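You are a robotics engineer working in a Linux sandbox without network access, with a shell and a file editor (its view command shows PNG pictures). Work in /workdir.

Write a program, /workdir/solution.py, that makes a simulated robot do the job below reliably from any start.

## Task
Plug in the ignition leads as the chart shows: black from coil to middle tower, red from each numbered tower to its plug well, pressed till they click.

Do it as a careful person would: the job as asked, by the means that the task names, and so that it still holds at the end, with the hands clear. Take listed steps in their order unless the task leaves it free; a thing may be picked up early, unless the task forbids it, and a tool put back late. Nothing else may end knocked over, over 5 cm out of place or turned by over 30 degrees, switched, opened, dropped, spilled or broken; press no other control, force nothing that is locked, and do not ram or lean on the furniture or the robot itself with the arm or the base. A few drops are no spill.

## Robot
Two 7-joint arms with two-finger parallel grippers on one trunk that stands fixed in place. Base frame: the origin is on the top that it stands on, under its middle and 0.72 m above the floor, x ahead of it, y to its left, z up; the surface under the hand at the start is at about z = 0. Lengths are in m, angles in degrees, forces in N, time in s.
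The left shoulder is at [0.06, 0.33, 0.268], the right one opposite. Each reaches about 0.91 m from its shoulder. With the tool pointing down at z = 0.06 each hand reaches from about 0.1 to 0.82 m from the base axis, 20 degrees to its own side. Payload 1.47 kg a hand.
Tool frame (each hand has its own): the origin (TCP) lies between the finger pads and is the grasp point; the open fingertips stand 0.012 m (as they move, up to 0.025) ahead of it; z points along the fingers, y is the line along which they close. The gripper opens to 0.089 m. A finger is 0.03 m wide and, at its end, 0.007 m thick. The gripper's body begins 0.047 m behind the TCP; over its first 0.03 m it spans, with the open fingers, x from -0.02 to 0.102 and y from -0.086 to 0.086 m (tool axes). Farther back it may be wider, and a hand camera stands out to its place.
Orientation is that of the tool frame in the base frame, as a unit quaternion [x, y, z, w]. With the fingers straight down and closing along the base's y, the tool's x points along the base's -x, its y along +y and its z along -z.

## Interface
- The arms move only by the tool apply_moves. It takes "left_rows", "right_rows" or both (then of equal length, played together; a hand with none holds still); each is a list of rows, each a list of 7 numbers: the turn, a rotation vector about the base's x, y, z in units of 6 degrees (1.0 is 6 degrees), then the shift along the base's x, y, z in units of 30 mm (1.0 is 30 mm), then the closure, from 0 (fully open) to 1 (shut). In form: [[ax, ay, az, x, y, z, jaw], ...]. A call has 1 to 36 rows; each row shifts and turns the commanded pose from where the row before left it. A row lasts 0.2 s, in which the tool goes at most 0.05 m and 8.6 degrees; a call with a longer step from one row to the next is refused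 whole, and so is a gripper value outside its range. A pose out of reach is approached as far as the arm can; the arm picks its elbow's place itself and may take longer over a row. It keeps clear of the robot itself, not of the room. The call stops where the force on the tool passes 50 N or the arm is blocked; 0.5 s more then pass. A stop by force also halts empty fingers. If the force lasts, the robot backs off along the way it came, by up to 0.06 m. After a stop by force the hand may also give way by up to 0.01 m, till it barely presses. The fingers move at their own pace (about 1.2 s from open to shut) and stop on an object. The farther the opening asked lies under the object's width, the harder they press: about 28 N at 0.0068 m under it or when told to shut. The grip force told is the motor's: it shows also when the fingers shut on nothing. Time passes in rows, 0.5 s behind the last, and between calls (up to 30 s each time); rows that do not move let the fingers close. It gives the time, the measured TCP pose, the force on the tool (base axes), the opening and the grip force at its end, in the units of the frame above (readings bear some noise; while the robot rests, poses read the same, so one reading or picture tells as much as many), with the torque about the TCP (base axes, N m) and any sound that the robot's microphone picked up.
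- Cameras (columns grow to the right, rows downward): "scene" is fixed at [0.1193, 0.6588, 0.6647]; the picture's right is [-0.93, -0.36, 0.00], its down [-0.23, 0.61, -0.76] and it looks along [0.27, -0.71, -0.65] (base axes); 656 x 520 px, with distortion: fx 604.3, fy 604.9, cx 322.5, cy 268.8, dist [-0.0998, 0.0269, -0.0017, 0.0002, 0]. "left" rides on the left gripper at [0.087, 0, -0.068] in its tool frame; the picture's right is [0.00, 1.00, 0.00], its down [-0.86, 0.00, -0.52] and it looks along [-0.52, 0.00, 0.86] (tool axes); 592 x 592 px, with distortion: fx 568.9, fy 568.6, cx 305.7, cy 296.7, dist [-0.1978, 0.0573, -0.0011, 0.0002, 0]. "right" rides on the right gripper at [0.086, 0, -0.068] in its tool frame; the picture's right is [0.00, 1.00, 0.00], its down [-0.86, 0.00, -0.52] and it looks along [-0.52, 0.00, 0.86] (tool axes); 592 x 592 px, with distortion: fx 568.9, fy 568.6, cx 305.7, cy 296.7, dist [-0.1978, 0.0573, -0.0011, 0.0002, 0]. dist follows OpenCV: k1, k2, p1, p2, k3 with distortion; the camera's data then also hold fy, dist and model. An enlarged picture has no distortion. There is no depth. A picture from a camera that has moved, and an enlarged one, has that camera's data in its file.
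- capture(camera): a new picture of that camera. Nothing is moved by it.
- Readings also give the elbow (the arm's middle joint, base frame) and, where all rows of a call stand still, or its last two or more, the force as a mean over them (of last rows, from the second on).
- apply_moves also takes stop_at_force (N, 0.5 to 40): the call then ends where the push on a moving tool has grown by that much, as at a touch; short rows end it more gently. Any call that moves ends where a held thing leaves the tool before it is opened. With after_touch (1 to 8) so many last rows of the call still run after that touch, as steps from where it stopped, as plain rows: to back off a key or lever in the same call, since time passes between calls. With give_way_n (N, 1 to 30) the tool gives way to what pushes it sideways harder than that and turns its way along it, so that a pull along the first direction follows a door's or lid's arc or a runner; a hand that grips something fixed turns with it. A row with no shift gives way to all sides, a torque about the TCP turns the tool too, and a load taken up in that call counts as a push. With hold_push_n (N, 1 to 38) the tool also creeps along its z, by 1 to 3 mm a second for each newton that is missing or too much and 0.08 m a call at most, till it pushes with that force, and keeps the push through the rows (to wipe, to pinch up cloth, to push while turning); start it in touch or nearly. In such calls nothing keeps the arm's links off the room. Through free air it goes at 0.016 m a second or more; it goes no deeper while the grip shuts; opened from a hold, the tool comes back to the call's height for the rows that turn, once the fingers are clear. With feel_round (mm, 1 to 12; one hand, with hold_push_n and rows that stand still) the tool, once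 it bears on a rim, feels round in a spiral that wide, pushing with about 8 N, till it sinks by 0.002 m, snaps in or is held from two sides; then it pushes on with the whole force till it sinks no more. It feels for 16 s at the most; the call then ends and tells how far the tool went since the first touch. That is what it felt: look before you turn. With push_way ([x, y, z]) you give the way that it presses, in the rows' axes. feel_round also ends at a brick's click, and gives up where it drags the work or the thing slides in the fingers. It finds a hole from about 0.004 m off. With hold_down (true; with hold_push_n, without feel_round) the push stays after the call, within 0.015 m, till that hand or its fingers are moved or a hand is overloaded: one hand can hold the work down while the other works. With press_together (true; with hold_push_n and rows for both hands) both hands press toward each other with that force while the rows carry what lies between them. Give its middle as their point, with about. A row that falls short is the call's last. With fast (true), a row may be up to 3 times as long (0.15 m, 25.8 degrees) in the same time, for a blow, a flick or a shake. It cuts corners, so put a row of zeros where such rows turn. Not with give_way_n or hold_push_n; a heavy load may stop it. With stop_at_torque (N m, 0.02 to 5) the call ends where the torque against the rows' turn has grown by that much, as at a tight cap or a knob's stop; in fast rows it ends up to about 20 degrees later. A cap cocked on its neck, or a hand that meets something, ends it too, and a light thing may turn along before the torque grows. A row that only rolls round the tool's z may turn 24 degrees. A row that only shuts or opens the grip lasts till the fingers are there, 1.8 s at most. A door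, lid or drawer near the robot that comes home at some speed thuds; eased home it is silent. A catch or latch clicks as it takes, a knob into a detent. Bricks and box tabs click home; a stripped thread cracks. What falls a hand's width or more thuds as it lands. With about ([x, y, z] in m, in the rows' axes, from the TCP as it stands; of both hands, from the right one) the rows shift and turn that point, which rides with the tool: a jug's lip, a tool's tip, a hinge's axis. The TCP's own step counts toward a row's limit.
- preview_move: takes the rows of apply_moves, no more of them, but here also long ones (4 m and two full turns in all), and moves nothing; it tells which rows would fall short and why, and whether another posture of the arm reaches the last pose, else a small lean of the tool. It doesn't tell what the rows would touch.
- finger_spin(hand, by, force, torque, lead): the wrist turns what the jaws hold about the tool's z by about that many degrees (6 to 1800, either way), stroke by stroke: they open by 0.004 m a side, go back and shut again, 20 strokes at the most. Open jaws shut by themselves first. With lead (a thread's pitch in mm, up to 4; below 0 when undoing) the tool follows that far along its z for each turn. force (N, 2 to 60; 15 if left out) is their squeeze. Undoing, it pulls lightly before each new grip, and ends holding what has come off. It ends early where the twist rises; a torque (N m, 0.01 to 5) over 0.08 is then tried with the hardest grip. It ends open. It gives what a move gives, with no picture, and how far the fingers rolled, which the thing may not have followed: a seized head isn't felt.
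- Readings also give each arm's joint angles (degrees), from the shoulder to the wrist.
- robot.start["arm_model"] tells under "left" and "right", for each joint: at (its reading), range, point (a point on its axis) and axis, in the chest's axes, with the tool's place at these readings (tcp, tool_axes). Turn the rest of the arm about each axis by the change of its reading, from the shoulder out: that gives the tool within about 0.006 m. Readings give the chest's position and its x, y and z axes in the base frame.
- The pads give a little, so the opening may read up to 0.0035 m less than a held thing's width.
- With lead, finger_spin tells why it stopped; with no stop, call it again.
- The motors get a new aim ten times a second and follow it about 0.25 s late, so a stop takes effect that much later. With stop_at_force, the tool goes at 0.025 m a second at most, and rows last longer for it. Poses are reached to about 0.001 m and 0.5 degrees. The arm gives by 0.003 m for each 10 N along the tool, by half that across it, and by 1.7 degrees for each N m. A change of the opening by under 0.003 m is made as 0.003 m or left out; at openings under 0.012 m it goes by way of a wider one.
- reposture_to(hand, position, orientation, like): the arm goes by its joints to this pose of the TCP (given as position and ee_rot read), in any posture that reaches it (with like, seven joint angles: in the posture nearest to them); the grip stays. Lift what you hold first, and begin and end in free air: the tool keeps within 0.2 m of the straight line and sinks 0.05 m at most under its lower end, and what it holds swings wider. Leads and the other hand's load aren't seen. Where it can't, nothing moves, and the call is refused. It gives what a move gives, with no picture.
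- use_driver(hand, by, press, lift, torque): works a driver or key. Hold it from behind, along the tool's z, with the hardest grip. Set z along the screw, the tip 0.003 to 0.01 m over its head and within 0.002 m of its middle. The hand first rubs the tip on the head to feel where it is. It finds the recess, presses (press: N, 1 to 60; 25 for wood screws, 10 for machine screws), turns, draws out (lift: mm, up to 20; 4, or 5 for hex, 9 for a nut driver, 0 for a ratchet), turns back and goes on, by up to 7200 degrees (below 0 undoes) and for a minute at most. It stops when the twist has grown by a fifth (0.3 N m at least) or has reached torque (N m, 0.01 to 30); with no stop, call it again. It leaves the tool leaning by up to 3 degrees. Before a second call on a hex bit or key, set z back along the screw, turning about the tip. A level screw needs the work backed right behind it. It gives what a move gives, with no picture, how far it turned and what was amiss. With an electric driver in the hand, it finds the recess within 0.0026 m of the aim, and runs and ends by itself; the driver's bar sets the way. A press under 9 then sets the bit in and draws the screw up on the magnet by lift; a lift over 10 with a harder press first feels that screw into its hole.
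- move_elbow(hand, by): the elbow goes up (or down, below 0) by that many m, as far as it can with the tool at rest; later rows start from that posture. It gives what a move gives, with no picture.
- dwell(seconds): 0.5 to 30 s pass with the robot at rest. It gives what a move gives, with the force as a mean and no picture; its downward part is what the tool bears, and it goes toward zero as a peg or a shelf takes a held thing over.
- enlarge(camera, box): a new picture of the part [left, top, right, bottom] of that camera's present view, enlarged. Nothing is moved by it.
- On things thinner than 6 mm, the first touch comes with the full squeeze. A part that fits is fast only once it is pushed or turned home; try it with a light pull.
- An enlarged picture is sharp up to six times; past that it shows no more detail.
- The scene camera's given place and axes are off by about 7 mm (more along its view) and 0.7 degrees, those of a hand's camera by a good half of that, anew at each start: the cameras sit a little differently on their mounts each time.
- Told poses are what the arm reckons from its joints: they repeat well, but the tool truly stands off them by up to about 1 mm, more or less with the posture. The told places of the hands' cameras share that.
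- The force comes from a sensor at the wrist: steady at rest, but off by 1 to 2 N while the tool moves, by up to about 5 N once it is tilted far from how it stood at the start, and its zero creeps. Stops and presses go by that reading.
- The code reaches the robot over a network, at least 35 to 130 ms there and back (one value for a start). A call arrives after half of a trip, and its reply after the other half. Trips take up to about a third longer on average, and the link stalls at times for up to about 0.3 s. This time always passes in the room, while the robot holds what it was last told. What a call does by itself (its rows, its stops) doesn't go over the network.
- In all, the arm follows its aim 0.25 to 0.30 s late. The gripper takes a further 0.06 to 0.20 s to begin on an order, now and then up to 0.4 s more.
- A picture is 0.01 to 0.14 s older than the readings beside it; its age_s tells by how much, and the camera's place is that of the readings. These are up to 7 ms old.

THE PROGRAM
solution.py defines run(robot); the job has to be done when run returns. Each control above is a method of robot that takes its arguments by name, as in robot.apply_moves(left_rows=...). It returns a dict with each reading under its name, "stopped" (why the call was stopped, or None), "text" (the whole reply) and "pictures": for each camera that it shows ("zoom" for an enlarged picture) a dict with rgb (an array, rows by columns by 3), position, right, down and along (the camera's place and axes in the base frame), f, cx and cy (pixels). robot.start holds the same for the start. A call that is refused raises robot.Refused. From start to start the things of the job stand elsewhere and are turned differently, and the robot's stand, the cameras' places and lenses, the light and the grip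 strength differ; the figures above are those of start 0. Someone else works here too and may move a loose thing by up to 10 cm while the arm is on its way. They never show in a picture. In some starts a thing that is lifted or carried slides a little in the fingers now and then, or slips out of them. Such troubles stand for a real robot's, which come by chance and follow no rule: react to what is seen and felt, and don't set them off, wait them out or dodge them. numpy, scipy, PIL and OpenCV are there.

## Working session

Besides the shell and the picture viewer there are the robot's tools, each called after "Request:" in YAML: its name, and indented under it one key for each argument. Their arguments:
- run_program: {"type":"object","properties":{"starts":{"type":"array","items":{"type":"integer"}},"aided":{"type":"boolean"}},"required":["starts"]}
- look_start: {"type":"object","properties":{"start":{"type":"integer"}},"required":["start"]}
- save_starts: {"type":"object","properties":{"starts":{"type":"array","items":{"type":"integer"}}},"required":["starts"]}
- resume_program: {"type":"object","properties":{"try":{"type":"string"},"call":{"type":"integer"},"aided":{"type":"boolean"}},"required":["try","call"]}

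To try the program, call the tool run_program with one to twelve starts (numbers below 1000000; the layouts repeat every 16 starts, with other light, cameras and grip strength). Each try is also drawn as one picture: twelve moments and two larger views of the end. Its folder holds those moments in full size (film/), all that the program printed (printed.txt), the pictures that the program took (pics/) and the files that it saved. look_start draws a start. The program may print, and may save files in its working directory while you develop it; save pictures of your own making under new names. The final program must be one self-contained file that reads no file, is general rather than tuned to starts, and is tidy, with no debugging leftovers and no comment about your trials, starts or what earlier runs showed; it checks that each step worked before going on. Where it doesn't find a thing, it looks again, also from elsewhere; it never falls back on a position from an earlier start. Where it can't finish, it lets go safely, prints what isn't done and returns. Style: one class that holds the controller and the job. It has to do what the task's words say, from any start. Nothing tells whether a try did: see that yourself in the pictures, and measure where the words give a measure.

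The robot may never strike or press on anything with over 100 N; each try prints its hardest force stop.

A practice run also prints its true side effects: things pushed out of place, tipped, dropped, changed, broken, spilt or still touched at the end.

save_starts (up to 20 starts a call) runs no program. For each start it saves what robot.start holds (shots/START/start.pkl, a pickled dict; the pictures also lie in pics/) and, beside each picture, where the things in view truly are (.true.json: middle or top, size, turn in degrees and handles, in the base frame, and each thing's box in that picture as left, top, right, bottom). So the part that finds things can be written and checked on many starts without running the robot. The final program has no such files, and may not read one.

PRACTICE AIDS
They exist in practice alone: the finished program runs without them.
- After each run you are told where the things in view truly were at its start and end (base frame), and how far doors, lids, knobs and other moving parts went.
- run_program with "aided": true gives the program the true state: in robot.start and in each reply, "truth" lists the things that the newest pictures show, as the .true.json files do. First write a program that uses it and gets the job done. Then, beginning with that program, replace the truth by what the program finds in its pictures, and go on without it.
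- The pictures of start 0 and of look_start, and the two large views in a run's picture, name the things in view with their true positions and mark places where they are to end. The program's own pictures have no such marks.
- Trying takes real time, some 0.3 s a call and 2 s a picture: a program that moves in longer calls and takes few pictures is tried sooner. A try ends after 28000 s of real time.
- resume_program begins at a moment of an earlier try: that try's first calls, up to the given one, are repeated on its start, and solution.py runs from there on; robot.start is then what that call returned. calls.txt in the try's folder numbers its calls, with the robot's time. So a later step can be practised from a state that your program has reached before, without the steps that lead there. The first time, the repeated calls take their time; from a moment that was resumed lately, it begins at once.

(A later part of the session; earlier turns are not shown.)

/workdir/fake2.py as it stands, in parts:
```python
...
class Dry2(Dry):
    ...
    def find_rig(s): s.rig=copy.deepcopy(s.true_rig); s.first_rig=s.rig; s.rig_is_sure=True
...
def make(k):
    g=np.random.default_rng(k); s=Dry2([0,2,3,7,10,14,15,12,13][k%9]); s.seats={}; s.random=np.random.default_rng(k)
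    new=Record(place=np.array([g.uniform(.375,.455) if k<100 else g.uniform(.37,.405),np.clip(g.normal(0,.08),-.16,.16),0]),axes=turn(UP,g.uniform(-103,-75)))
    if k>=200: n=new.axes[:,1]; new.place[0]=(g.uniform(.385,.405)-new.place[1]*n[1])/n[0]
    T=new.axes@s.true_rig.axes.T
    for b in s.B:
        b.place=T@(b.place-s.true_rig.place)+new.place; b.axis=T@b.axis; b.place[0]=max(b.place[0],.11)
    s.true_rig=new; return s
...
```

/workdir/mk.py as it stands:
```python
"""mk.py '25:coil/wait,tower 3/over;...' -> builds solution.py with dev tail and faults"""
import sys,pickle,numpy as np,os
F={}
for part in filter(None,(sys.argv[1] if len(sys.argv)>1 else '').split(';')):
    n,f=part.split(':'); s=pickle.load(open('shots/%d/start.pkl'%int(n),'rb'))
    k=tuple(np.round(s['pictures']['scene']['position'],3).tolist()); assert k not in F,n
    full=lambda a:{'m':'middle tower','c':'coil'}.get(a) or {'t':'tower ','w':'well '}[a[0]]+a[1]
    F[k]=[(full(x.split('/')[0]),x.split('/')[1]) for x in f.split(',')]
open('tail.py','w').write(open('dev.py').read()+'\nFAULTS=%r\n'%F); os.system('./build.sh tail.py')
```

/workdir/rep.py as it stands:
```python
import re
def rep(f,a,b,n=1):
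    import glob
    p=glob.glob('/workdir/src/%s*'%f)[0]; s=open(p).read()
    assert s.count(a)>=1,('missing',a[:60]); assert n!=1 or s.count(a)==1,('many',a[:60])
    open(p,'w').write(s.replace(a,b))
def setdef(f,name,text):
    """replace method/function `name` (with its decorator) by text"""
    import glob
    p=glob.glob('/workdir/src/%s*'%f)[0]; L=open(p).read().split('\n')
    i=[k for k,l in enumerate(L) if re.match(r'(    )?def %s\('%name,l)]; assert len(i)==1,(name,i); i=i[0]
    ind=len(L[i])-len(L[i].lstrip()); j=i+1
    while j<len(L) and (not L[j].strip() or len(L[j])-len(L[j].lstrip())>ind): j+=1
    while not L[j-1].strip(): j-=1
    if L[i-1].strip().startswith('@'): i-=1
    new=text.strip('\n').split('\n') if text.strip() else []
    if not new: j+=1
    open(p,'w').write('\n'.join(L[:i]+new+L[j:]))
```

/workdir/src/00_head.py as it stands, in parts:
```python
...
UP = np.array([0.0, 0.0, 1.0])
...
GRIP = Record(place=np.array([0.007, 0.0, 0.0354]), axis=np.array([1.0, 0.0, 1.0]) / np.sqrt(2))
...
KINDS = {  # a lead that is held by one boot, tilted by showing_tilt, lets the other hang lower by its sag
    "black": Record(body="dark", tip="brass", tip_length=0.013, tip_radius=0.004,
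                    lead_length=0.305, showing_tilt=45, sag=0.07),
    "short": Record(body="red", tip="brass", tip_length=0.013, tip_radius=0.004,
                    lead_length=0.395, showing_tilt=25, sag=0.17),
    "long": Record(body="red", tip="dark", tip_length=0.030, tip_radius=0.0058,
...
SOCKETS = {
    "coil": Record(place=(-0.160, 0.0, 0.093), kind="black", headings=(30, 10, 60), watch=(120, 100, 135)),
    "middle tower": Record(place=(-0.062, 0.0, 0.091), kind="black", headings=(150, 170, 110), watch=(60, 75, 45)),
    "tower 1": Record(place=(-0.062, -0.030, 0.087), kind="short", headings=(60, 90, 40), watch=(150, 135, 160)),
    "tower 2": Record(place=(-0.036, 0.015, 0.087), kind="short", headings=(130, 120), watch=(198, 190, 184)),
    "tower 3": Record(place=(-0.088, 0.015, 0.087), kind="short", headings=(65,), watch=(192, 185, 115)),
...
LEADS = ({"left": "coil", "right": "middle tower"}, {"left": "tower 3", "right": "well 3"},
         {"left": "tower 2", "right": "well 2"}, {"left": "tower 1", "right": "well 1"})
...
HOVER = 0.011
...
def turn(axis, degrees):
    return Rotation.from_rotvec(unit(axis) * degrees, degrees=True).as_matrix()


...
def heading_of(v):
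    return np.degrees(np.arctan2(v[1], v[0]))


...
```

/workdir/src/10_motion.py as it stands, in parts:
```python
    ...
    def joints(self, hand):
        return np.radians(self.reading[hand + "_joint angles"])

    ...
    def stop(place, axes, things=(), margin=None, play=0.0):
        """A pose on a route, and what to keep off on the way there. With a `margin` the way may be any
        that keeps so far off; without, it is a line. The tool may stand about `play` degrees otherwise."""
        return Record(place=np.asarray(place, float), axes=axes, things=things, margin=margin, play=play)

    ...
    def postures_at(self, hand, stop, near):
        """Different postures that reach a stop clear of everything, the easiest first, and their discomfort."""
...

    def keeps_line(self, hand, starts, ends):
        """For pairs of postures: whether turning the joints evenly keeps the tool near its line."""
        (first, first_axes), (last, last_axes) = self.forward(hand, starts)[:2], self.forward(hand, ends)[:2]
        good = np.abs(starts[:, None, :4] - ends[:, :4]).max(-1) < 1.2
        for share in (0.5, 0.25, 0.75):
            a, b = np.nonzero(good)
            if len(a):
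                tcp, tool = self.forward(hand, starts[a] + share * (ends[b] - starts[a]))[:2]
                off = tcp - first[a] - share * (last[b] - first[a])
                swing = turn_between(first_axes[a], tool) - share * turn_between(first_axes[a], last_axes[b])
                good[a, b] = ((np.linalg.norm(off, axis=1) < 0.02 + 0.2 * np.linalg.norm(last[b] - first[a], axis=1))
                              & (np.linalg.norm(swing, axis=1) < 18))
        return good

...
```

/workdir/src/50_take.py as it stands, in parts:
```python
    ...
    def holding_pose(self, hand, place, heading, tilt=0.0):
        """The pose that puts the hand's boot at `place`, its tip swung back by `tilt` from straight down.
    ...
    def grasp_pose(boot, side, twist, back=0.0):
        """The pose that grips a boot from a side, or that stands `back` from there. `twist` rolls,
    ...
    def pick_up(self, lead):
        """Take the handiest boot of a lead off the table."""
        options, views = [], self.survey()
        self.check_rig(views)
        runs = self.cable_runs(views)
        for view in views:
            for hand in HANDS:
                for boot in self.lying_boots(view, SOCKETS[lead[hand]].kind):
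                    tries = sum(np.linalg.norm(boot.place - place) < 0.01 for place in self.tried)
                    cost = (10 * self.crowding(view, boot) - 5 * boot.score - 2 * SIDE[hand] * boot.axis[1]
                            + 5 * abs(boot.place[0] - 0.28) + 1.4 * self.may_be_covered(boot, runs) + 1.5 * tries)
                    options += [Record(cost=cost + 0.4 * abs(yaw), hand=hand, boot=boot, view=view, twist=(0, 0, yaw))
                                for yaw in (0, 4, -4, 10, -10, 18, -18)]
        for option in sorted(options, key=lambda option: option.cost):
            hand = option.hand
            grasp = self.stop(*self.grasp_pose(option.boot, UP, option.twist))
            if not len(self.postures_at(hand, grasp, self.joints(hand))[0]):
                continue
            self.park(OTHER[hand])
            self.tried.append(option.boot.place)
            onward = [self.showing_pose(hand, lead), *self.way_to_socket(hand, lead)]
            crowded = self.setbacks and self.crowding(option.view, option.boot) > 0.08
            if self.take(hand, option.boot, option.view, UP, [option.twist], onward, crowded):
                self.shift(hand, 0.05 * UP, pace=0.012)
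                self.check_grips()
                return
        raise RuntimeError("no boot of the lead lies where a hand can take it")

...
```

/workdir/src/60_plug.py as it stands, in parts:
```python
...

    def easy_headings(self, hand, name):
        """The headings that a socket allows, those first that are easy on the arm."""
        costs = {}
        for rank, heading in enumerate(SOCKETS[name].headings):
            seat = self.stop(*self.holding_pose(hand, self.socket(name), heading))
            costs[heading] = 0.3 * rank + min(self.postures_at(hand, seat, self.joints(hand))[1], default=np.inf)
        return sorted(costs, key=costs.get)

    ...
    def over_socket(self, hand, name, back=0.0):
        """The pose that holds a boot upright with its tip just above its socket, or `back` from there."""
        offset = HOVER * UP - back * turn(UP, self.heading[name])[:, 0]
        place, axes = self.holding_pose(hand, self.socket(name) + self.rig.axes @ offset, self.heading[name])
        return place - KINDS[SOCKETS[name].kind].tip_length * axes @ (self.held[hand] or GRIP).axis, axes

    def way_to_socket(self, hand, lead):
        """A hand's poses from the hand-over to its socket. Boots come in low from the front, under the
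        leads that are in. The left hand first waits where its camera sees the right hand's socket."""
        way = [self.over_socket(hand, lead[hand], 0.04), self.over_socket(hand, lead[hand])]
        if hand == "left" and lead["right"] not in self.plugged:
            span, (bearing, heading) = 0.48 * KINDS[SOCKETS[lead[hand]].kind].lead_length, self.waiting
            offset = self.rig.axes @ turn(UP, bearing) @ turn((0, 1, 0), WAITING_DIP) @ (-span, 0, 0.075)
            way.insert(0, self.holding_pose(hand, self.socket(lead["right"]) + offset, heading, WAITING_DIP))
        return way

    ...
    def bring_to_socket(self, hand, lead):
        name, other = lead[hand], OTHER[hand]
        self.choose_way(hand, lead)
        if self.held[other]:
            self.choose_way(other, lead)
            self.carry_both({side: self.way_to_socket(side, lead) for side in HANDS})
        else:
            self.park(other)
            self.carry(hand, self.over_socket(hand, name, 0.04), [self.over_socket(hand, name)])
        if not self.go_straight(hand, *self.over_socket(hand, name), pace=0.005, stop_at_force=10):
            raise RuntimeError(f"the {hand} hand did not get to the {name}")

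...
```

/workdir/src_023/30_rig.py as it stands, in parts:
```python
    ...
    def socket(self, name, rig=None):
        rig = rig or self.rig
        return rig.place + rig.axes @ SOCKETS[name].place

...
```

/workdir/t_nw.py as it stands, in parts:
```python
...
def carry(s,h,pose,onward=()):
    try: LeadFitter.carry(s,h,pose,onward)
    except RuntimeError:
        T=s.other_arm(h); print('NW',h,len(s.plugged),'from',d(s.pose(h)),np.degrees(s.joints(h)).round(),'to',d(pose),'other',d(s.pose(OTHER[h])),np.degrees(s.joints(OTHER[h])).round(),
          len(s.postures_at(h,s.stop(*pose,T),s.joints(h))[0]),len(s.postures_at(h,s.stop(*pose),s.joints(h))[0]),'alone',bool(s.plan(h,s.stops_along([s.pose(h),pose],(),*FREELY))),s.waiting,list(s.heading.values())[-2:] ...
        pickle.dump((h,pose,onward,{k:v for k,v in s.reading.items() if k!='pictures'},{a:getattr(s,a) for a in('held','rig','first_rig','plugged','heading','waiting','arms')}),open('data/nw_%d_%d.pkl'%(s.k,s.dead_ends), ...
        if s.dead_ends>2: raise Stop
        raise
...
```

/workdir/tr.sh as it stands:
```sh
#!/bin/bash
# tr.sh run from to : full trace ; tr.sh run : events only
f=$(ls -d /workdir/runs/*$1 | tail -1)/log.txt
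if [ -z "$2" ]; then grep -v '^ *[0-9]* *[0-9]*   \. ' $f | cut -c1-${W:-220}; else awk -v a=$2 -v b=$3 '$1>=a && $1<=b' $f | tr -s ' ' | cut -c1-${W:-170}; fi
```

```bash
cd /workdir && sed -n 268,320p src/10_motion.py; sed -n 1,50p src/50_take.py; cat src/70_job.py
```

```text
    def stops_along(self, poses, things, play, count):
        """Stops along the lines from each pose to the next, at least `count` a line. The poses
        themselves are to be met exactly."""
        stops = []
        for start, end in zip(poses, poses[1:]):
            length = max(np.linalg.norm(end[0] - start[0]) / 0.18, np.linalg.norm(turn_between(start[1], end[1])) / 50)
            steps = max(count, int(length) + 1)
            stops += [self.stop(*pose_between(start, end, share), things, play=play * (share < 1))
                      for share in np.arange(1, steps + 1) / steps]
        return stops

    def plan_travel(self, hand, place, axes, then=()):
        """Plan an empty hand's way to a pose, in a posture from which the stops `then` can follow."""
        things = self.things_near(hand)
        if not self.plan(hand, [self.stop(place, axes, things, ANY_WAY)], then):
            return None
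        now, now_axes = self.pose(hand)
        back = self.stop(now - 0.07 * now_axes[:, 2], now_axes, things, play=8)
        best = None
        for margin in (0.04, 0.01):
            rise = self.stop([*back.place[:2], max(now[2] + 0.05, 0.32)], now_axes, things, margin, 20)
            above = self.stop([*(place - 0.08 * axes[:, 2])[:2], max(place[2] + 0.05, 0.3)], axes, things, margin, 20)
            aside = self.stop((0.33, 0.3 * SIDE[hand], 0.38), leaning(180, 0), things, margin, 20)
            goal = self.stop(place, axes, things, margin)
            for detours in ([[]], [[back], [above], [rise], [back, rise]],
                            [[rise, above], [rise, aside, above], [aside]]):
                best = cheapest([best, *(self.plan(hand, [*detour, goal], then) for detour in detours)])
                if best and not self.likeness_to_refused(hand, best.legs[-1][1]):
                    return best
        return best

    def travel(self, hand, place, axes):
        """Take an empty hand to a pose; tells whether there was a way."""
        plan = partial(self.plan_travel, hand, place, axes)
        return self.is_at(hand, place, axes, 0.015) or self.follow(hand, plan(), plan)

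    def things_near(self, hand):
        """Balls that cover the other arm and the leads that are off the table."""
        things = [self.other_arm(hand)]
        if self.held[OTHER[hand]]:
            things.append(self.hanging)
        for lead in LEADS:
            ends = [Record(place=self.socket(name), axis=-UP) for name in lead.values() if name in self.plugged]
            if len(ends) == 1 and self.held[OTHER[hand]]:
                ends.append(self.held_boot(OTHER[hand]))
            if len(ends) == 2:
                things.append(cable_balls(*ends, SOCKETS[lead[hand]].kind, 0.01))
        return np.vstack(things)

    def park(self, hand):
        if not self.travel(hand, np.array([0.3, 0.45 * SIDE[hand], 0.3]), leaning(-110 * SIDE[hand], 10)):
            raise RuntimeError(f"the {hand} arm has no way aside")

    # ------------------------------------------------------------------ taking boots

    def held_boot(self, hand):
        place, axes = self.pose(hand)
        boot = self.held[hand]
        return Record(kind=boot.kind, place=place + axes @ boot.place, axis=axes @ boot.axis)

    def note_grip(self, hand, boot, keep=(1, 1, 1)):
        place, axes = self.pose(hand)
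        self.held[hand] = Record(kind=boot.kind, place=(boot.place - place) @ axes * keep,
                                 axis=unit(boot.axis @ axes * keep))

    def check_grips(self, hands=HANDS):
        for hand in hands:
            if self.held[hand] and abs(self.reading[hand + "_width"] - 2 * BODY_RADIUS) > 0.0025:
                self.let_go(hand)
                self.set_opening(hand, 0.06)
                raise RuntimeError(f"the {hand} hand has no hold on its boot")

    def let_go(self, hand):
        """Open a little and draw the fingers off the boot."""
        self.held[hand] = None
        self.set_opening(hand, EASED_OPENING)
        self.shift(hand, self.pose(hand)[1] @ (0.045 * GRIP_SIDE - 0.02 * GRIP.axis), pace=0.012)

    def holding_pose(self, hand, place, heading, tilt=0.0):
        """The pose that puts the hand's boot at `place`, its tip swung back by `tilt` from straight down.
        After every other miss, the hand also makes up for a boot that is cocked between the fingers."""
        boot = self.held[hand] or GRIP
        lean = np.clip(np.degrees(np.arctan2(boot.axis[0], boot.axis[2])), 25, 58)
        cocked = np.clip(np.degrees(boot.axis[1]), -14, 14) * (self.misses % 2)
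        axes = self.rig.axes @ leaning(heading, lean - tilt) @ turn(GRIP_SIDE, cocked)
        return place - axes @ boot.place, axes

    def plan_carry(self, hand, pose, onward):
        """A route along the line to a pose or, failing that, along a bow away from the shoulder."""
        line = [self.pose(hand), pose]
        middle, axes = pose_between(*line, 0.5)
        bow = [line[0], (middle + 0.06 * unit((middle - self.arms[hand].points[0]) * [1, 1, 0]), axes), pose]
        for ahead in (onward, ()):
            for way, manners in ((line, (STRICTLY, LOOSELY)), (line, (FREELY,)), (bow, (LOOSELY, FREELY))):
                routes = [self.plan(hand, self.stops_along(way, self.other_arm(hand), *manner),
                                    self.stops_along([pose, *ahead], (), *LOOSELY)) for manner in manners]
                if any(routes):
                    return cheapest(routes)
        return None

    def carry(self, hand, pose, onward=()):
        """Take a held boot to a pose, if it can be in a posture from which the `onward` poses can follow."""
        plan = partial(self.plan_carry, hand, pose, onward)
    # ------------------------------------------------------------------ the job

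    def survey(self):
        """Views of the table from above, one from each empty hand; from elsewhere after each setback."""
        x, y, height = LOOKOUTS[self.setbacks % len(LOOKOUTS)]
        views = []
        for hand in HANDS:
            pose = self.looking_at(np.array([x, y * SIDE[hand], 0]), height, 180, -31)
            if self.setbacks and not self.held[OTHER[hand]]:
                self.park(OTHER[hand])
            if not self.held[hand] and self.travel(hand, *pose):
                self.set_opening(hand, FULL_OPENING)
                views.append(self.look(hand))
        return views

    def find_rig(self):
        """Find the rig. While all its sockets are open, they also tell how the cameras sit on the hands."""
        views = self.survey()
        self.rig = self.spot_rig(views) or self.rig
        if not self.rig:
            raise RuntimeError("the rig is not in sight")
        empty = [hand for hand in HANDS if not self.held[hand]]
        for hand in empty:
            if OTHER[hand] in empty:
                self.park(OTHER[hand])
            for along, distance, heading, lean in RIG_VIEWS:
                target = self.rig.place + self.rig.axes @ (along * SIDE[hand], 0, 0.08)
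                views.append(self.look_at(hand, target, distance, heading * SIDE[hand], lean))
        views, bare = list(filter(None, views)), len(empty) == 2 and not self.plugged
        rig = self.fit_rig(views, self.rig, calibrate=bare, level=not bare)
        if rig and not self.raised_ends(rig):
            rig = self.fit_rig(views, rig, calibrate=bare, level=True)
        if not rig:
            raise RuntimeError("the rig's sockets are not in sight")
        self.rig, self.rig_is_sure = rig, True
        self.first_rig = self.first_rig or Record(**vars(rig))

    @staticmethod
    def raised_ends(rig):
        """The hands on whose side the rig's front corner is off the table."""
        return [hand for hand in HANDS if (rig.place + rig.axes @ (-0.2 * SIDE[hand], -0.055, 0))[2] > 0.0033]

    def ease_rig_off(self, hand):
        """Nudge an end of the rig that stands on a lead off it, toward the chart."""
        self.nudges += 1
        front = np.array([-0.16 * SIDE[hand], -0.06, 0.04])
        axes = self.rig.axes @ leaning(90, 30)
        fingertip = axes @ (-0.015, 0, 0.025)
        self.park(OTHER[hand])
        self.set_opening(hand, 0.004)
        if not self.travel(hand, self.rig.place + self.rig.axes @ front - fingertip, axes):
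            raise RuntimeError(f"the {hand} hand has no way to the rig's raised end")
        self.rig_is_sure = False
        self.shift(hand, (rig_parts_distance(front) + 0.015 + 0.006 * self.nudges) * self.rig.axes[:, 1],
                   pace=0.003, stop_at_force=35)
        self.shift(hand, 0.02 * UP - 0.04 * self.rig.axes[:, 1], pace=0.012)

    def check_rig(self, views):
        rig = self.spot_rig(views)
        if rig and max(np.linalg.norm(self.socket(name, rig) - self.socket(name)) for name in SOCKETS) > 0.018:
            self.rig_is_sure = False
            raise RuntimeError("the rig has moved")

    def check_sockets(self):
        """Strike off the sockets that are seen to be open."""
        self.survey()
        for lead in LEADS:
            for hand, name in lead.items():
                view = self.close_look(hand, self.socket(name))
                if view and self.find_mouth(view, self.socket(name), 0.004, 1.5) is not None:
                    self.plugged.discard(name)

    def next_step(self, lead):
        """Do what comes next for a lead, whatever state it is in."""
        to_plug = [hand for hand in ("right", "left") if lead[hand] not in self.plugged]
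        empty = [hand for hand in to_plug if not self.held[hand]]
        if not self.rig_is_sure:
            if all(self.held.values()):
                self.hand_back()
            self.find_rig()
        elif len(empty) == 2 and self.raised_ends(self.rig) and self.nudges < 2:
            self.ease_rig_off(self.raised_ends(self.rig)[0])
        elif len(empty) == 2:
            for hand in HANDS:
                self.heading[lead[hand]] = self.easy_headings(hand, lead[hand])[0]
            self.pick_up(lead)
        elif empty and len(to_plug) == 2:
            self.take_hanging(empty[0], lead)
        elif empty:
            self.take_loose_end(empty[0], lead)
        else:
            self.plug(to_plug[0], lead)

    def attempt(self, step, *arguments):
        try:
            step(*arguments)
        except (RuntimeError, self.robot.Refused) as trouble:
            self.setbacks += 1
            print(f"Setback: {trouble}.")

    def fit_lead(self, lead):
        """Work on a lead till both its boots are home, or else put it down; tells whether they are."""
        self.setbacks, self.dead_ends, self.waiting = 0, 0, WAITING[0]
        while not self.plugged.issuperset(lead.values()) and self.setbacks < MOST_SETBACKS:
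            self.attempt(self.next_step, lead)
        self.attempt(self.lay_down, lead)
        for hand in HANDS[::-1]:
            if self.held[hand]:
                self.let_go(hand)
            self.attempt(self.park, hand)
        return self.plugged.issuperset(lead.values())

    def run(self):
        for _ in range(2):
            if all(self.fit_lead(lead) for lead in LEADS):
                self.setbacks = 0
                self.attempt(self.check_sockets)
            if len(self.plugged) == len(SOCKETS):
                print("All leads are plugged in.")
                return
        print("Not plugged in:", ", ".join(name for name in SOCKETS if name not in self.plugged))


def run(robot):
    LeadFitter(robot).run()
```

```bash
cd /workdir && cat t_nw.py; cat > t_t3.py <<'E'
from fake2 import *
for k in (226,102,205):
    s=make(k); s.find_rig(); print(k,s.rig.place.round(3),heading_of(s.rig.axes[:,0]).round())
    for h in (65,70,75,80):
        s.heading['tower 3']=h; out=[]
        for back,up in ((0,-.024),(0,0),(.02,0),(.04,0),(.02,.02),(.04,.02),(.04,.04)):
            p,R=s.over_socket('left','tower 3',back)
            P,c=s.postures_at('left',s.stop(p+up*UP,R),s.joints('left'))
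            out.append('%d/%.1f'%(len(P),min(c,default=99)))
        print(' ',h,out)
E
python3 t_t3.py
```

```text
from fake2 import *
class Stop(Exception): pass
def d(p):
    z=p[1][:,2]; y=p[1][:,1]; hd=heading_of(np.cross(y,UP)); return '%s h%.0f l%.0f'%((p[0]*1000).round(),hd,np.degrees(np.arctan2(z@turn(UP,hd)[:,0],-z[2])))
def carry(s,h,pose,onward=()):
    try: LeadFitter.carry(s,h,pose,onward)
    except RuntimeError:
        T=s.other_arm(h); print('NW',h,len(s.plugged),'from',d(s.pose(h)),np.degrees(s.joints(h)).round(),'to',d(pose),'other',d(s.pose(OTHER[h])),np.degrees(s.joints(OTHER[h])).round(),
          len(s.postures_at(h,s.stop(*pose,T),s.joints(h))[0]),len(s.postures_at(h,s.stop(*pose),s.joints(h))[0]),'alone',bool(s.plan(h,s.stops_along([s.pose(h),pose],(),*FREELY))),s.waiting,list(s.heading.values())[-2:],flush=True)
        pickle.dump((h,pose,onward,{k:v for k,v in s.reading.items() if k!='pictures'},{a:getattr(s,a) for a in('held','rig','first_rig','plugged','heading','waiting','arms')}),open('data/nw_%d_%d.pkl'%(s.k,s.dead_ends),'wb'))
        if s.dead_ends>2: raise Stop
        raise
Dry2.carry=carry
def f(k):
    s=make(k); s.k=k; o=io.StringIO()
    with contextlib.redirect_stdout(o):
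        try: s.run()
        except Stop: pass
    return '== %d\n'%k+o.getvalue()
for o in Pool(2).imap(f,eval(sys.argv[1])): print(o)
226 [0.38 0.14 0.  ] -76.0
  65 ['6/4.0', '9/2.5', '3/5.5', '0/99.0', '7/2.8', '0/99.0', '8/3.3']
  70 ['9/3.1', '6/3.0', '7/3.7', '0/99.0', '5/2.2', '5/3.9', '7/2.4']
  75 ['12/2.3', '11/1.4', '8/2.8', '6/4.1', '10/1.6', '6/3.3', '10/1.7']
  80 ['14/1.4', '11/1.0', '9/1.6', '9/2.7', '14/1.1', '12/1.9', '11/1.5']
102 [0.38 0.16 0.  ] -80.0
  65 ['4/5.8', '7/3.5', '0/99.0', '0/99.0', '5/3.8', '0/99.0', '4/4.4']
  70 ['6/4.8', '8/3.1', '0/99.0', '0/99.0', '6/3.6', '0/99.0', '5/4.0']
  75 ['6/4.0', '6/2.7', '5/4.6', '0/99.0', '5/3.1', '0/99.0', '7/3.4']
  80 ['9/3.9', '11/2.5', '7/3.5', '0/99.0', '8/2.1', '6/3.9', '7/2.4']
205 [0.37 0.15 0.  ] -80.0
  65 ['5/6.2', '5/3.9', '0/99.0', '0/99.0', '4/4.3', '0/99.0', '0/99.0']
  70 ['5/5.6', '9/3.5', '0/99.0', '0/99.0', '6/3.8', '0/99.0', '5/4.2']
  75 ['9/3.9', '7/2.6', '3/5.6', '0/99.0', '6/3.6', '0/99.0', '8/3.4']
  80 ['10/3.0', '7/1.9', '7/3.3', '6/5.1', '10/2.3', '7/3.8', '8/2.4']
```

```bash
cd /workdir && cat > t_t4.py <<'E'
from fake2 import *
for n in range(16):
    s=Dry2(n); s.find_rig(); out=[]
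    for lead in LEADS:
        for hand,name in lead.items():
            s.heading[name]=s.easy_headings(hand,name)[0]; o=[]
            for back,up in ((.04,0),(.02,.02)):
                p,R=s.over_socket(hand,name,back)
                P,c=s.postures_at(hand,s.stop(p+up*UP,R),s.joints(hand))
                o.append('%.1f'%min(c,default=99))
            out.append('/'.join(o))
    print(n,' '.join(out))
E
python3 t_t4.py
```

```text
0 0.0/0.0 0.0/0.1 0.7/0.6 0.0/0.0 0.0/0.0 0.0/0.0 0.4/0.2 0.0/0.0
1 0.1/0.1 0.1/0.1 0.4/0.4 0.3/0.2 0.0/0.0 0.3/0.3 0.3/0.4 0.3/0.1
2 0.1/0.1 0.1/0.0 0.3/0.4 0.0/0.0 0.0/0.0 0.9/0.5 0.3/0.4 0.1/0.1
3 0.0/0.1 0.3/0.1 0.8/0.7 0.1/0.0 0.0/0.0 0.1/0.1 0.2/0.2 0.1/0.0
4 0.0/0.1 0.5/0.3 0.1/0.1 0.2/0.0 0.3/0.2 1.5/0.5 0.1/0.1 0.3/0.2
5 0.0/0.0 0.0/0.3 0.3/0.3 1.1/0.5 0.0/0.0 0.1/0.2 0.4/0.4 0.1/0.0
6 0.2/0.2 0.2/0.0 0.7/0.5 0.5/0.3 0.0/0.0 0.0/0.0 0.9/0.6 0.0/0.0
7 0.7/0.2 0.1/0.0 0.3/0.3 0.3/0.2 0.0/0.0 0.6/0.4 0.3/0.3 0.1/0.1
8 0.0/0.0 0.2/0.3 1.0/0.8 0.5/0.2 0.0/0.0 0.0/0.0 0.4/0.3 0.0/0.1
9 0.2/0.2 0.0/0.0 0.3/0.1 0.1/0.0 0.1/0.1 0.6/0.6 0.2/0.2 0.2/0.3
10 0.1/0.1 0.0/0.0 0.2/0.2 0.1/0.0 0.0/0.0 0.3/0.4 0.2/0.2 0.1/0.2
11 0.0/0.0 0.2/0.0 0.7/0.4 0.2/0.2 0.0/0.0 0.0/0.0 0.6/0.3 0.2/0.2
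12 0.1/0.0 0.1/0.1 1.6/0.9 0.2/0.3 0.0/0.0 0.0/0.0 0.4/0.2 0.0/0.0
13 0.3/0.2 0.2/0.3 3.8/1.7 0.1/0.1 0.0/0.0 0.2/0.1 0.4/0.3 0.1/0.0
14 0.0/0.0 0.3/0.1 0.4/0.3 0.3/0.2 0.0/0.0 0.4/0.2 0.7/0.6 0.1/0.1
15 0.0/0.0 0.2/0.1 0.7/0.6 0.1/0.2 0.0/0.0 0.2/0.1 0.9/0.7 0.1/0.2
```

```bash
cd /workdir && python3 - <<'E'
from rep import *
setdef('60','over_socket','''
    def over_socket(self, hand, name, back=0.0, higher=0.0):
        """The pose that holds a boot upright with its tip just above its socket, or `back` and `higher`."""
        offset = (HOVER + higher) * UP - back * turn(UP, self.heading[name])[:, 0]
        place, axes = self.holding_pose(hand, self.socket(name) + self.rig.axes @ offset, self.heading[name])
        return place - KINDS[SOCKETS[name].kind].tip_length * axes @ (self.held[hand] or GRIP).axis, axes

    def before_socket(self, hand, name):
        """Boots come in low from the front, under the leads that are in; more steeply if the arm would
        have to fold too far."""
        low, steep = self.over_socket(hand, name, 0.04), self.over_socket(hand, name, 0.02, 0.02)
        return steep if self.discomfort(hand, steep) + 1.5 < self.discomfort(hand, low) else low
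''')
setdef('60','easy_headings','''
    def easy_headings(self, hand, name):
        """The headings that a socket allows, those first that are easy on the arm."""
        costs = {heading: 0.3 * rank + self.discomfort(hand, self.holding_pose(hand, self.socket(name), heading))
                 for rank, heading in enumerate(SOCKETS[name].headings)}
        return sorted(costs, key=costs.get)
''')
rep('60','''        """A hand's poses from the hand-over to its socket. Boots come in low from the front, under the
        leads that are in. The left hand first waits where its camera sees the right hand's socket."""
        way = [self.over_socket(hand, lead[hand], 0.04), self.over_socket(hand, lead[hand])]''',
'''        """A hand's poses from the hand-over to its socket. The left hand first waits where its camera
        sees the right hand's socket."""
        way = [self.before_socket(hand, lead[hand]), self.over_socket(hand, lead[hand])]''')
rep('60','self.carry(hand, self.over_socket(hand, name, 0.04), [self.over_socket(hand, name)])','self.carry(hand, self.before_socket(hand, name), [self.over_socket(hand, name)])')
rep('10','''    def keeps_line(''','''    def discomfort(self, hand, pose):
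        """How hard a pose is on the arm; infinite if it is out of reach."""
        return min(self.postures_at(hand, self.stop(*pose), self.joints(hand))[1], default=np.inf)

    def keeps_line(''')
rep('50','''            grasp = self.stop(*self.grasp_pose(option.boot, UP, option.twist))
            if not len(self.postures_at(hand, grasp, self.joints(hand))[0]):
''','''            if self.discomfort(hand, self.grasp_pose(option.boot, UP, option.twist)) == np.inf:
''')
E
grep -n "over_socket" src/* tail.py; python3 mk.py; timeout 570 python3 fake2.py '[226,102,216,231,222,228]'
```

```text
src/60_plug.py:20:    def over_socket(self, hand, name, back=0.0, higher=0.0):
src/60_plug.py:29:        low, steep = self.over_socket(hand, name, 0.04), self.over_socket(hand, name, 0.02, 0.02)
src/60_plug.py:35:        way = [self.before_socket(hand, lead[hand]), self.over_socket(hand, lead[hand])]
src/60_plug.py:85:        self.go_straight(hand, *self.over_socket(hand, name), pace=0.004)
src/60_plug.py:179:            self.carry(hand, self.before_socket(hand, name), [self.over_socket(hand, name)])
src/60_plug.py:180:        if not self.go_straight(hand, *self.over_socket(hand, name), pace=0.005, stop_at_force=10):
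src/60_plug.py:186:            if not self.is_at(hand, *self.over_socket(hand, name), 0.02):
1516 solution.py
226 ok [380. 138.] -76  106s
102 ok [376. 160.] -79  101s
216 ok [406. 160.] -93  124s
231 ok [422. 160.] -98 ~~~~~~~~L! ~ 249s
222 ok [396.  74.] -82  82s
228 ok [390.  49.] -88  86s
```

```bash
cd /workdir && ./tr.sh 024_start304 50 125 | cut -c1-150; ./tr.sh 024_start226 210 245
```

```text
 50 107 . repos right [317.3 -46.2 225. ] F [-0.3 -0.9 0.2] w 16.6/16.6 [-34 33 102 117 144 -58 5] ['carry']
 51 110 . repos left [329.1 170.3 207.2] F [ 0.1 0.1 -0.6] w 16.6/16.6 [ 18 -38 6 156 17 55 104] ['carry']
 52 114 . repos right [333.1 -26.4 212. ] F [-0.4 -0.6 0.1] w 16.6/16.6 [-27 31 96 116 140 -55 13] ['carry']
 53 115 . repos right [348.4 -8.9 198.2] F [-0.3 -0.8 -0.3] w 16.6/16.6 [-32 32 96 119 141 -44 1] ['carry']
 54 116 . repos right [364.4 9.7 184.6] F [-0.4 -0.9 -0.3] w 16.6/16.6 [-31 32 92 120 140 -36 6] ['carry']
 55 119 . repos left [352.7 209.6 217.6] F [-0.1 -0.3 -0.5] w 16.6/16.6 [ 6 -37 3 154 28 59 86] ['carry']
 56 122 . repos right [411.3 65. 144.8] F [-0.7 -0.9 0.2] w 16.6/16.6 [-18 28 70 120 148 -10 -1] ['carry']
 57 125 . repos left [376.1 248.4 227.5] F [ 0.3 -1.4 -1.2] w 16.6/16.6 [ -3 -30 -2 150 35 66 73] ['carry']
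 58 127 . apply right [424.7 100.9 145.2] F [-0.8 -0.3 0.1] w 16.6/16.6 [ -6 31 61 112 146 -12 2] ['bring_to_socket']
 58 127 > aim right middle tower
 60 127 held [0.65, 0.68, 0.65] err(ax,lat,deep) [-0.2 0.4 -0.4] ang [-0.6 -1.7]
 61 128 . apply right [424.2 103.2 143.9] F [-0.8 -0.6 0.1] w 16.6/16.6 [ -5 30 60 112 146 -10 2] ['aim']
 61 128 aim grip [-0.4 0.1 0.1] piv 0.6 rig [421. 60.3 -0. ] -99.9 ([0.42, 0.06, 0.046], -100.0)
 62 131 . apply right [424.5 103. 129.9] F [-1.3 -2.4 4. ] w 16.6/16.6 [ -3 30 57 113 145 -8 3] ['enter']
 62 131 < enter None
 62 131 > press_home right middle tower
 63 132 . apply right [424.4 102.9 128.6] F [-2.5 -3.7 8.2] w 16.6/16.6 [ -3 30 57 113 145 -8 3] ['press']
 64 134 . apply right [424.3 102.8 127.9] F [-2.1 -2.6 10.9] w 16.6/16.6 [ -3 30 57 114 145 -7 3] ['press']
 65 135 . apply right [424.6 102.9 125.1] F [-2. -2.8 12.4] w 16.6/16.6 [ -3 31 57 113 144 -8 3] ['press']
 66 136 . apply right [424.2 102.9 124.6] F [-2.4 -2.6 16.8] w 16.6/16.6 [ -1 30 55 114 145 -6 4] ['press']
 67 138 . apply right [424.6 103.1 124.3] F [-2.5 -4.3 22.4] w 16.6/16.6 [ -2 30 56 114 145 -6 4] ['press']
 68 139 . apply right [424.7 103.4 124. ] F [-2.3 -4.7 25.3] w 16.6/16.6 [ -1 30 55 114 145 -6 4] ['press']
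 69 141 . apply right [424.8 103.6 123.7] F [-2.1 -3.5 29.2] w 16.6/16.6 [ -1 30 56 114 145 -7 4] ['press']
 70 142 . apply right [424.7 103.5 123.3] F [-3.3 -4.8 33.5] w 16.6/16.6 [ -2 30 56 114 145 -6 4] ['press']
 71 144 . apply right [424.6 102.3 119.4] F [ 3.2 5.2 14.9] w 16.6/16.6 [ -1 31 55 113 144 -7 4] ['press']
 71 144 NOTE right ['press'] ['heard: snap']
 72 146 . apply right [424.7 102.3 119.5] F [2.8 4.9 7.4] w 16.6/16.6 [ -1 31 55 113 144 -8 4] ['press']
 73 147 . apply right [424.6 102.1 119.4] F [2.1 3.7 4.8] w 16.6/16.6 [ -1 31 56 113 144 -8 4] ['press']
 73 147 < press False
 75 149 . apply right [424.6 102.1 119.4] F [-0.3 0. 0.4] w 16.6/21.8 [ -1 31 55 113 144 -8 4] ['press_home']
 76 150 . apply right [423.6 101.4 116.6] F [-0.1 -0.3 0.3] w 16.6/21.8 [ -2 32 56 113 144 -8 4] ['press_home']
 77 151 . apply right [424. 101.4 116.7] F [1.1 0. 0.6] w 16.6/16.6 [ -2 32 56 113 144 -8 4] ['press_home']
 78 153 . apply right [424. 101.3 116.6] F [-0.9 -2.5 6.9] w 16.6/16.6 [ -2 32 56 113 144 -8 4] ['press']
 79 154 . apply right [424. 101.4 116.6] F [-2.4 -3.4 12.2] w 16.6/16.6 [ -2 32 56 113 144 -8 4] ['press']
 80 156 . apply right [424. 101.5 116.4] F [-2.6 -5. 17.2] w 16.6/16.6 [ -1 31 55 114 144 -7 4] ['press']
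 81 157 . apply right [424.6 101.9 116.7] F [-3.4 -5.8 23.8] w 16.6/16.6 [ -2 32 56 114 144 -7 4] ['press']
 82 158 . apply right [424.6 101.9 116.7] F [-1.5 -4.8 27.9] w 16.6/16.6 [ -2 32 56 114 144 -7 4] ['press']
 83 160 . apply right [424.7 101.8 116.6] F [-3.6 -4.8 32.9] w 16.6/16.6 [ -2 32 56 114 143 -7 4] ['press']
 84 161 . apply right [424.6 101.7 116.5] F [-4. -4.9 37.6] w 16.6/16.6 [ -2 32 56 114 143 -7 4] ['press']
 85 163 . apply right [424.6 101.9 116.4] F [-3.4 -3.5 43. ] w 16.6/16.6 [ -1 31 55 114 143 -7 4] ['press']
 86 164 . apply right [424.7 101.5 116. ] F [-1.6 -3. 44.1] w 16.6/16.6 [ -2 32 56 113 143 -8 4] ['press']
 87 165 . apply right [424.5 101.6 115.6] F [-2.3 -1.4 42.8] w 16.6/16.6 [ -1 31 55 114 143 -7 4] ['press']
 88 166 . apply right [424.6 101.7 115.2] F [-1.1 -0.6 44.3] w 16.6/16.6 [ -1 32 55 113 143 -8 5] ['press']
 89 168 . apply right [424.6 101.8 115.2] F [ 1.7 3.3 35.1] w 16.6/16.6 [ -1 32 55 113 143 -8 5] ['press']
 90 170 . apply right [424.6 101.7 115.2] F [ 3.2 5. 26.3] w 16.6/16.6 [ -1 32 56 113 143 -9 5] ['press']
 91 171 . apply right [424.6 101.7 115.2] F [ 2.9 5. 18.9] w 16.6/16.6 [ -1 32 56 112 143 -9 5] ['press']
 92 173 . apply right [424.6 101.8 115.3] F [ 2.3 6.7 10.5] w 16.6/16.6 [ -1 32 56 112 143 -9 5] ['press']
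 93 175 . apply right [424.6 101.6 115.2] F [1. 3.6 7.9] w 16.6/16.6 [ -2 32 56 113 142 -9 5] ['press']
 94 176 . apply right [424.5 101.7 115.2] F [1.2 4.3 2.5] w 16.6/16.6 [ -1 32 56 113 143 -9 5] ['press']
 94 176 < press False
 96 178 . apply right [424.4 101.7 115.1] F [-0.2 0.1 0.3] w 16.6/21.8 [ -1 32 56 113 143 -9 5] ['press_home']
 97 180 . apply right [426. 101.4 122.4] F [-0.3 0. 0.2] w 16.6/21.8 [ -1 31 56 113 143 -9 6] ['press_home']
 98 181 . apply right [424.7 101.8 122.4] F [-2.7 0.6 0.8] w 16.6/16.6 [ -2 31 56 113 143 -9 6] ['press_home']
 99 182 . apply right [424.6 101.8 122.4] F [-4.4 -3.6 7.5] w 16.6/16.6 [ -2 31 56 113 143 -9 6] ['press']
100 184 . apply right [424.6 101.8 122.2] F [-4.6 -3.5 11.8] w 16.6/16.6 [ -2 31 56 114 143 -8 6] ['press']
101 185 . apply right [424.7 101.9 122.2] F [-3.2 -3.6 16.4] w 16.6/16.6 [ -2 31 56 113 142 -8 6] ['press']
102 187 . apply right [424.6 101.9 122.2] F [-3.6 -4.4 22.6] w 16.6/16.6 [ -1 31 56 113 143 -8 6] ['press']
103 188 . apply right [424.5 101.9 122.1] F [-4. -5.2 27.4] w 16.6/16.6 [ -1 30 56 114 143 -8 6] ['press']
104 190 . apply right [424.6 101.9 122.2] F [-4.2 -4.6 31.7] w 16.6/16.6 [ -1 31 56 113 142 -8 6] ['press']
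105 191 . apply right [424.6 101.8 122.1] F [-4.2 -5.9 36.9] w 16.6/16.6 [ -1 30 56 114 142 -8 6] ['press']
106 193 . apply right [424.6 101.9 121.9] F [-2.8 -3.9 40.3] w 16.6/16.6 [ -2 31 57 113 142 -8 6] ['press']
107 194 . apply right [424.7 102.4 117.7] F [-0.3 -0.2 37.1] w 16.6/16.6 [ -1 32 56 113 142 -8 6] ['press']
108 196 . apply right [424.7 102.5 117.8] F [ 2.5 4.4 27.2] w 16.6/16.6 [ 0 32 55 112 142 -9 7] ['press']
109 198 . apply right [424.7 102.5 117.9] F [ 3.8 5.7 18.9] w 16.6/16.6 [ 0 32 56 112 142 -10 7] ['press']
110 199 . apply right [424.7 102.5 117.9] F [ 2.8 4.6 13.3] w 16.6/16.6 [ 0 32 56 112 142 -10 7] ['press']
111 201 . apply right [424.6 102.4 117.9] F [2.5 4.9 5.3] w 16.6/16.6 [ 0 32 56 112 142 -10 7] ['press']
112 202 . apply right [424.6 102.1 117.8] F [1.8 3.6 3.2] w 16.6/16.6 [ -1 32 56 113 141 -9 7] ['press']
112 202 < press False
114 202 seat middle tower tip 0.0 [array([-0.6, -0.4, -0.5])]
114 202 < press_home True
115 204 . apply right [424.6 102.1 117.7] F [-0.4 0. 0.2] w 16.6/21.8 [ -1 32 56 113 141 -9 7] ['let_go']
116 206 . apply right [406.9 58.5 135.7] F [0.1 0.1 0.3] w 16.6/21.8 [-19 29 71 121 142 -10 5] ['let_go']
116 206 > plug left
117 210 . repos right [369.6 37.6 430.5] F [-0.1 0.3 0.4] w 16.6/21.8 [ 22 -27 14 126 51 52 53] ['park']
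118 212 . repos right [ 299.8 -449.4 299.6] F [0. 0.3 0.1] w 16.6/21.8 [ 59 -77 -46 131 -38 111 97] ['park']
119 214 . repos left [393.6 257. 200.3] F [ 0.2 -0.4 -0.3] w 16.6/21.8 [ -4 -26 -5 152 44 60 74] ['carry']
120 215 . repos left [411.2 265.3 173.6] F [ 0.3 -0.5 -0.4] w 16.6/21.8 [ -3 -19 -6 151 45 55 65] ['carry']
121 216 . repos left [427.7 273.1 146.7] F [-0.1 -0.6 -0.1] w 16.6/21.8 [ -2 -13 -10 153 60 51 54] ['carry']
122 219 . apply left [442.6 235.8 146.1] F [ 0.1 0.3 -0.3] w 16.6/21.8 [ 2 -11 -6 151 66 47 56] ['bring_to_socket']
123 222 . repos right [ 449.8 -201.8 390. ] F [-0.1 0.2 0.3] w 16.6/21.8 [ 62 -35 -22 128 -44 72 3] ['watch']
124 225 . repos right [305.9 165.6 192.3] F [-0.1 0. 0.6] w 16.6/21.8 [ 74 6 -4 124 -54 35 -88] ['watch']
124 225 > aim left coil
210 381 . apply left [279.5 124.3 202.9] F [0.3 0.2 0.3] w 16.8/16.8 [ 0 -13 17 139 -144 -52 -97] ['take']
210 381 < take True
210 381 > plug right
211 385 . repos left [291.1 63.2 205. ] F [ 0.1 0.1 -0.1] w 16.8/16.8 [ 13 -10 13 136 -141 -44 -83] ['carry']
212 387 . repos right [ 281.8 -123.2 327.1] F [ 0.7 0.2 -0.3] w 16.8/16.8 [ 25 -43 4 140 19 77 132] ['carry']
213 388 . repos right [ 293.9 -130.2 287.5] F [ 0.9 0.2 -0.6] w 16.8/16.8 [ 12 -51 13 151 30 67 122] ['carry']
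214 389 . repos right [ 306.3 -137. 248.6] F [ 0.7 0.1 -1.1] w 16.8/16.8 [ 9 -68 27 168 45 50 134] ['carry']
215 392 . repos left [302.2 1.6 206.3] F [0.5 0.4 0.2] w 16.8/16.8 [ 26 -5 10 131 -141 -35 -69] ['carry']
216 393 . repos right [ 317.9 -144.7 209.7] F [ 1. 0. -0.2] w 16.8/16.8 [ -8 -58 43 158 40 58 149] ['carry']
217 395 . repos right [ 329.3 -152. 170.3] F [ 0.3 0.1 -0.8] w 16.8/16.8 [-14 -57 44 167 68 55 137] ['carry']
217 395 REFUSED reposture_to right [ -7. -45. 83. 170. 111. 3. 141.] it found no way there; nothing moved plug/bring_to_socket/carry
218 397 . apply right [ 335.7 -155.3 150.6] F [ 0.6 0.1 -0.8] w 16.8/16.8 [ 23 -42 27 180 40 8 174] ['carry']
218 397 NOTE right ['carry'] ["right hand out of reach, approached as far as the arm can: row 3 (row 3: the arm would meet the robot's body; short by 0.004 m and 3.0 degr
218 397 REFUSED reposture_to right [ 33. -30. 23. 170. 109. -5. 85.] it found no way there; nothing moved plug/bring_to_socket/carry
219 398 . apply right [ 335.8 -155. 151. ] F [ 0.6 0.1 -0.7] w 16.8/16.8 [ 23 -42 27 180 40 8 174] ['carry']
219 398 NOTE right ['carry'] ["right hand out of reach, approached as far as the arm can: row 1 (row 1: the arm would meet the robot's body; short by 0.002 m and 6.0 degr
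219 398 REFUSED reposture_to right [ 9. -39. 50. 170. 129. 5. 98.] it found no way there; nothing moved plug/bring_to_socket/carry
220 399 . apply right [ 335.8 -155. 151. ] F [ 0.7 0.2 -0.8] w 16.8/16.8 [ 23 -42 27 180 40 8 174] ['carry']
220 399 NOTE right ['carry'] ["right hand out of reach, approached as far as the arm can: row 1 (row 1: the arm would meet the robot's body; short by 0.003 m and 5.0 degr
221 401 . repos right [ 336.4 -156. 149.1] F [ 0.6 0.3 -0.7] w 16.8/16.8 [ 12 -39 25 169 38 30 151] ['carry']
222 402 . repos right [ 337.6 -155.6 146.5] F [ 0.5 -0.1 -0.7] w 16.8/16.8 [ -2 -25 29 153 27 51 158] ['carry']
223 404 . repos right [ 337.7 -156.2 144.2] F [ 0.7 0. -0.8] w 16.8/16.8 [ -7 -28 24 160 55 53 146] ['carry']
224 405 . repos right [ 338.9 -156.7 141. ] F [ 0.4 0.1 -1. ] w 16.8/16.8 [ -1 -32 27 162 46 43 149] ['carry']
225 406 . repos right [ 339.7 -157.4 138.3] F [ 0.9 0.2 -0.8] w 16.8/16.8 [ -7 -46 48 169 66 36 134] ['carry']
225 406 REFUSED reposture_to right [ 4. -28. 69. 170. 97. -12. 122.] it found no way there; nothing moved plug/bring_to_socket/carry
226 408 . apply right [ 339.4 -156.9 137.5] F [ 0.6 0.5 -0.9] w 16.8/16.8 [ 18 -38 32 178 32 7 166] ['carry']
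226 408 NOTE right ['carry'] ["right hand out of reach, approached as far as the arm can: row 3 (row 3: the arm would meet the robot's body; short by 0.001 m and 6.0 degr
226 408 REFUSED reposture_to right [ 18. -32. 4. 170. 67. 32. 95.] it found no way there; nothing moved plug/bring_to_socket/carry
227 410 . apply right [ 341.1 -158.3 135.9] F [ 0.4 0.3 -1.1] w 16.8/16.8 [ 49 -37 -31 173 38 18 115] ['carry']
228 411 . repos right [ 341.8 -158.9 135.9] F [ 0.9 0.3 -0.3] w 16.8/16.8 [ 46 -29 -31 164 31 34 118] ['carry']
229 413 . repos right [ 341.6 -158.7 135. ] F [ 0.8 0.6 -0.6] w 16.8/16.8 [ 29 -20 -12 156 33 47 144] ['carry']
230 414 . repos right [ 341. -158.5 133.6] F [ 1. 0. -0.5] w 16.8/16.8 [ 21 -29 7 166 32 32 145] ['carry']
231 415 . repos right [ 341.9 -158.4 133.6] F [ 1. 0.2 -0.6] w 16.8/16.8 [ 5 -31 23 164 46 37 146] ['carry']
231 415 REFUSED reposture_to right [-10. -50. 57. 169. 71. 35. 143.] it found no way there; nothing moved plug/bring_to_socket/carry
232 416 . apply right [ 341.1 -159.3 133.3] F [ 0.4 0.4 -0.7] w 16.8/16.8 [ 8 -38 38 172 49 20 158] ['carry']
233 418 . repos right [ 341.2 -159.8 133.2] F [ 1.1 0.3 -0.8] w 16.8/16.8 [ -8 -26 33 156 37 48 155] ['carry']
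234 419 . repos right [ 341.1 -159.3 132. ] F [ 0.5 0.5 -1.2] w 16.8/16.8 [-18 -44 46 168 80 48 124] ['carry']
234 419 REFUSED reposture_to right [ -7. -47. 84. 170. 109. 5. 144.] it found no way there; nothing moved plug/bring_to_socket/carry
235 422 . apply right [ 341.4 -158.3 131.4] F [ 0.3 0.3 -0.5] w 16.8/16.8 [ 54 -9 17 175 76 -38 161] ['carry']
236 424 . apply right [ 381.6 -152.2 130.8] F [ 0. 0.6 -0.7] w 16.8/16.8 [ 49 -5 12 170 65 -36 162] ['bring_to_socket']
236 424 > aim right well 2
238 424 held [0.6, 0.68, 0.57] err(ax,lat,deep) [-40.5 -49.1 -6.2] ang [1.3 1.6]
239 425 . apply right [ 381.5 -151.7 131.1] F [ 0.5 0.5 -0.7] w 16.8/16.8 [ 49 -4 12 171 63 -39 164] ['aim']
239 425 aim grip [ 0.2 -0.4 1.2] piv 1.6 rig [402. -43.1 -0. ] -90.6 ([0.403, -0.043, 0.046], -90.0)
240 427 . apply right [ 381.2 -151.4 117.4] F [-1.4 -0.1 4.6] w 16.8/16.8 [ 48 1 11 172 57 -42 171] ['enter']
240 427 < enter None
240 427 > press_home right well 2
241 429 . apply right [ 381. -151.7 110.9] F [ 0.6 0.6 -0.7] w 16.8/16.8 [ 48 2 11 172 54 -43 173] ['press']
242 431 . apply right [ 380.8 -151.6 108.2] F [-0.5 -0.1 5.1] w 16.8/16.8 [ 48 4 11 172 53 -45 174] ['press']
243 433 . apply right [ 380.7 -151.7 102.5] F [-0.3 0. 3.5] w 16.8/16.8 [ 39 6 19 172 52 -46 175] ['press']
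244 434 . apply right [ 380.6 -151.4 100.8] F [-2.1 -1.2 11.3] w 16.8/16.8 [ 32 7 26 172 52 -48 175] ['press']
245 436 . apply right [ 380.6 -151.6 99.7] F [-1.6 -1.6 14.9] w 16.8/16.8 [ 27 9 31 172 51 -50 175] ['press']
```

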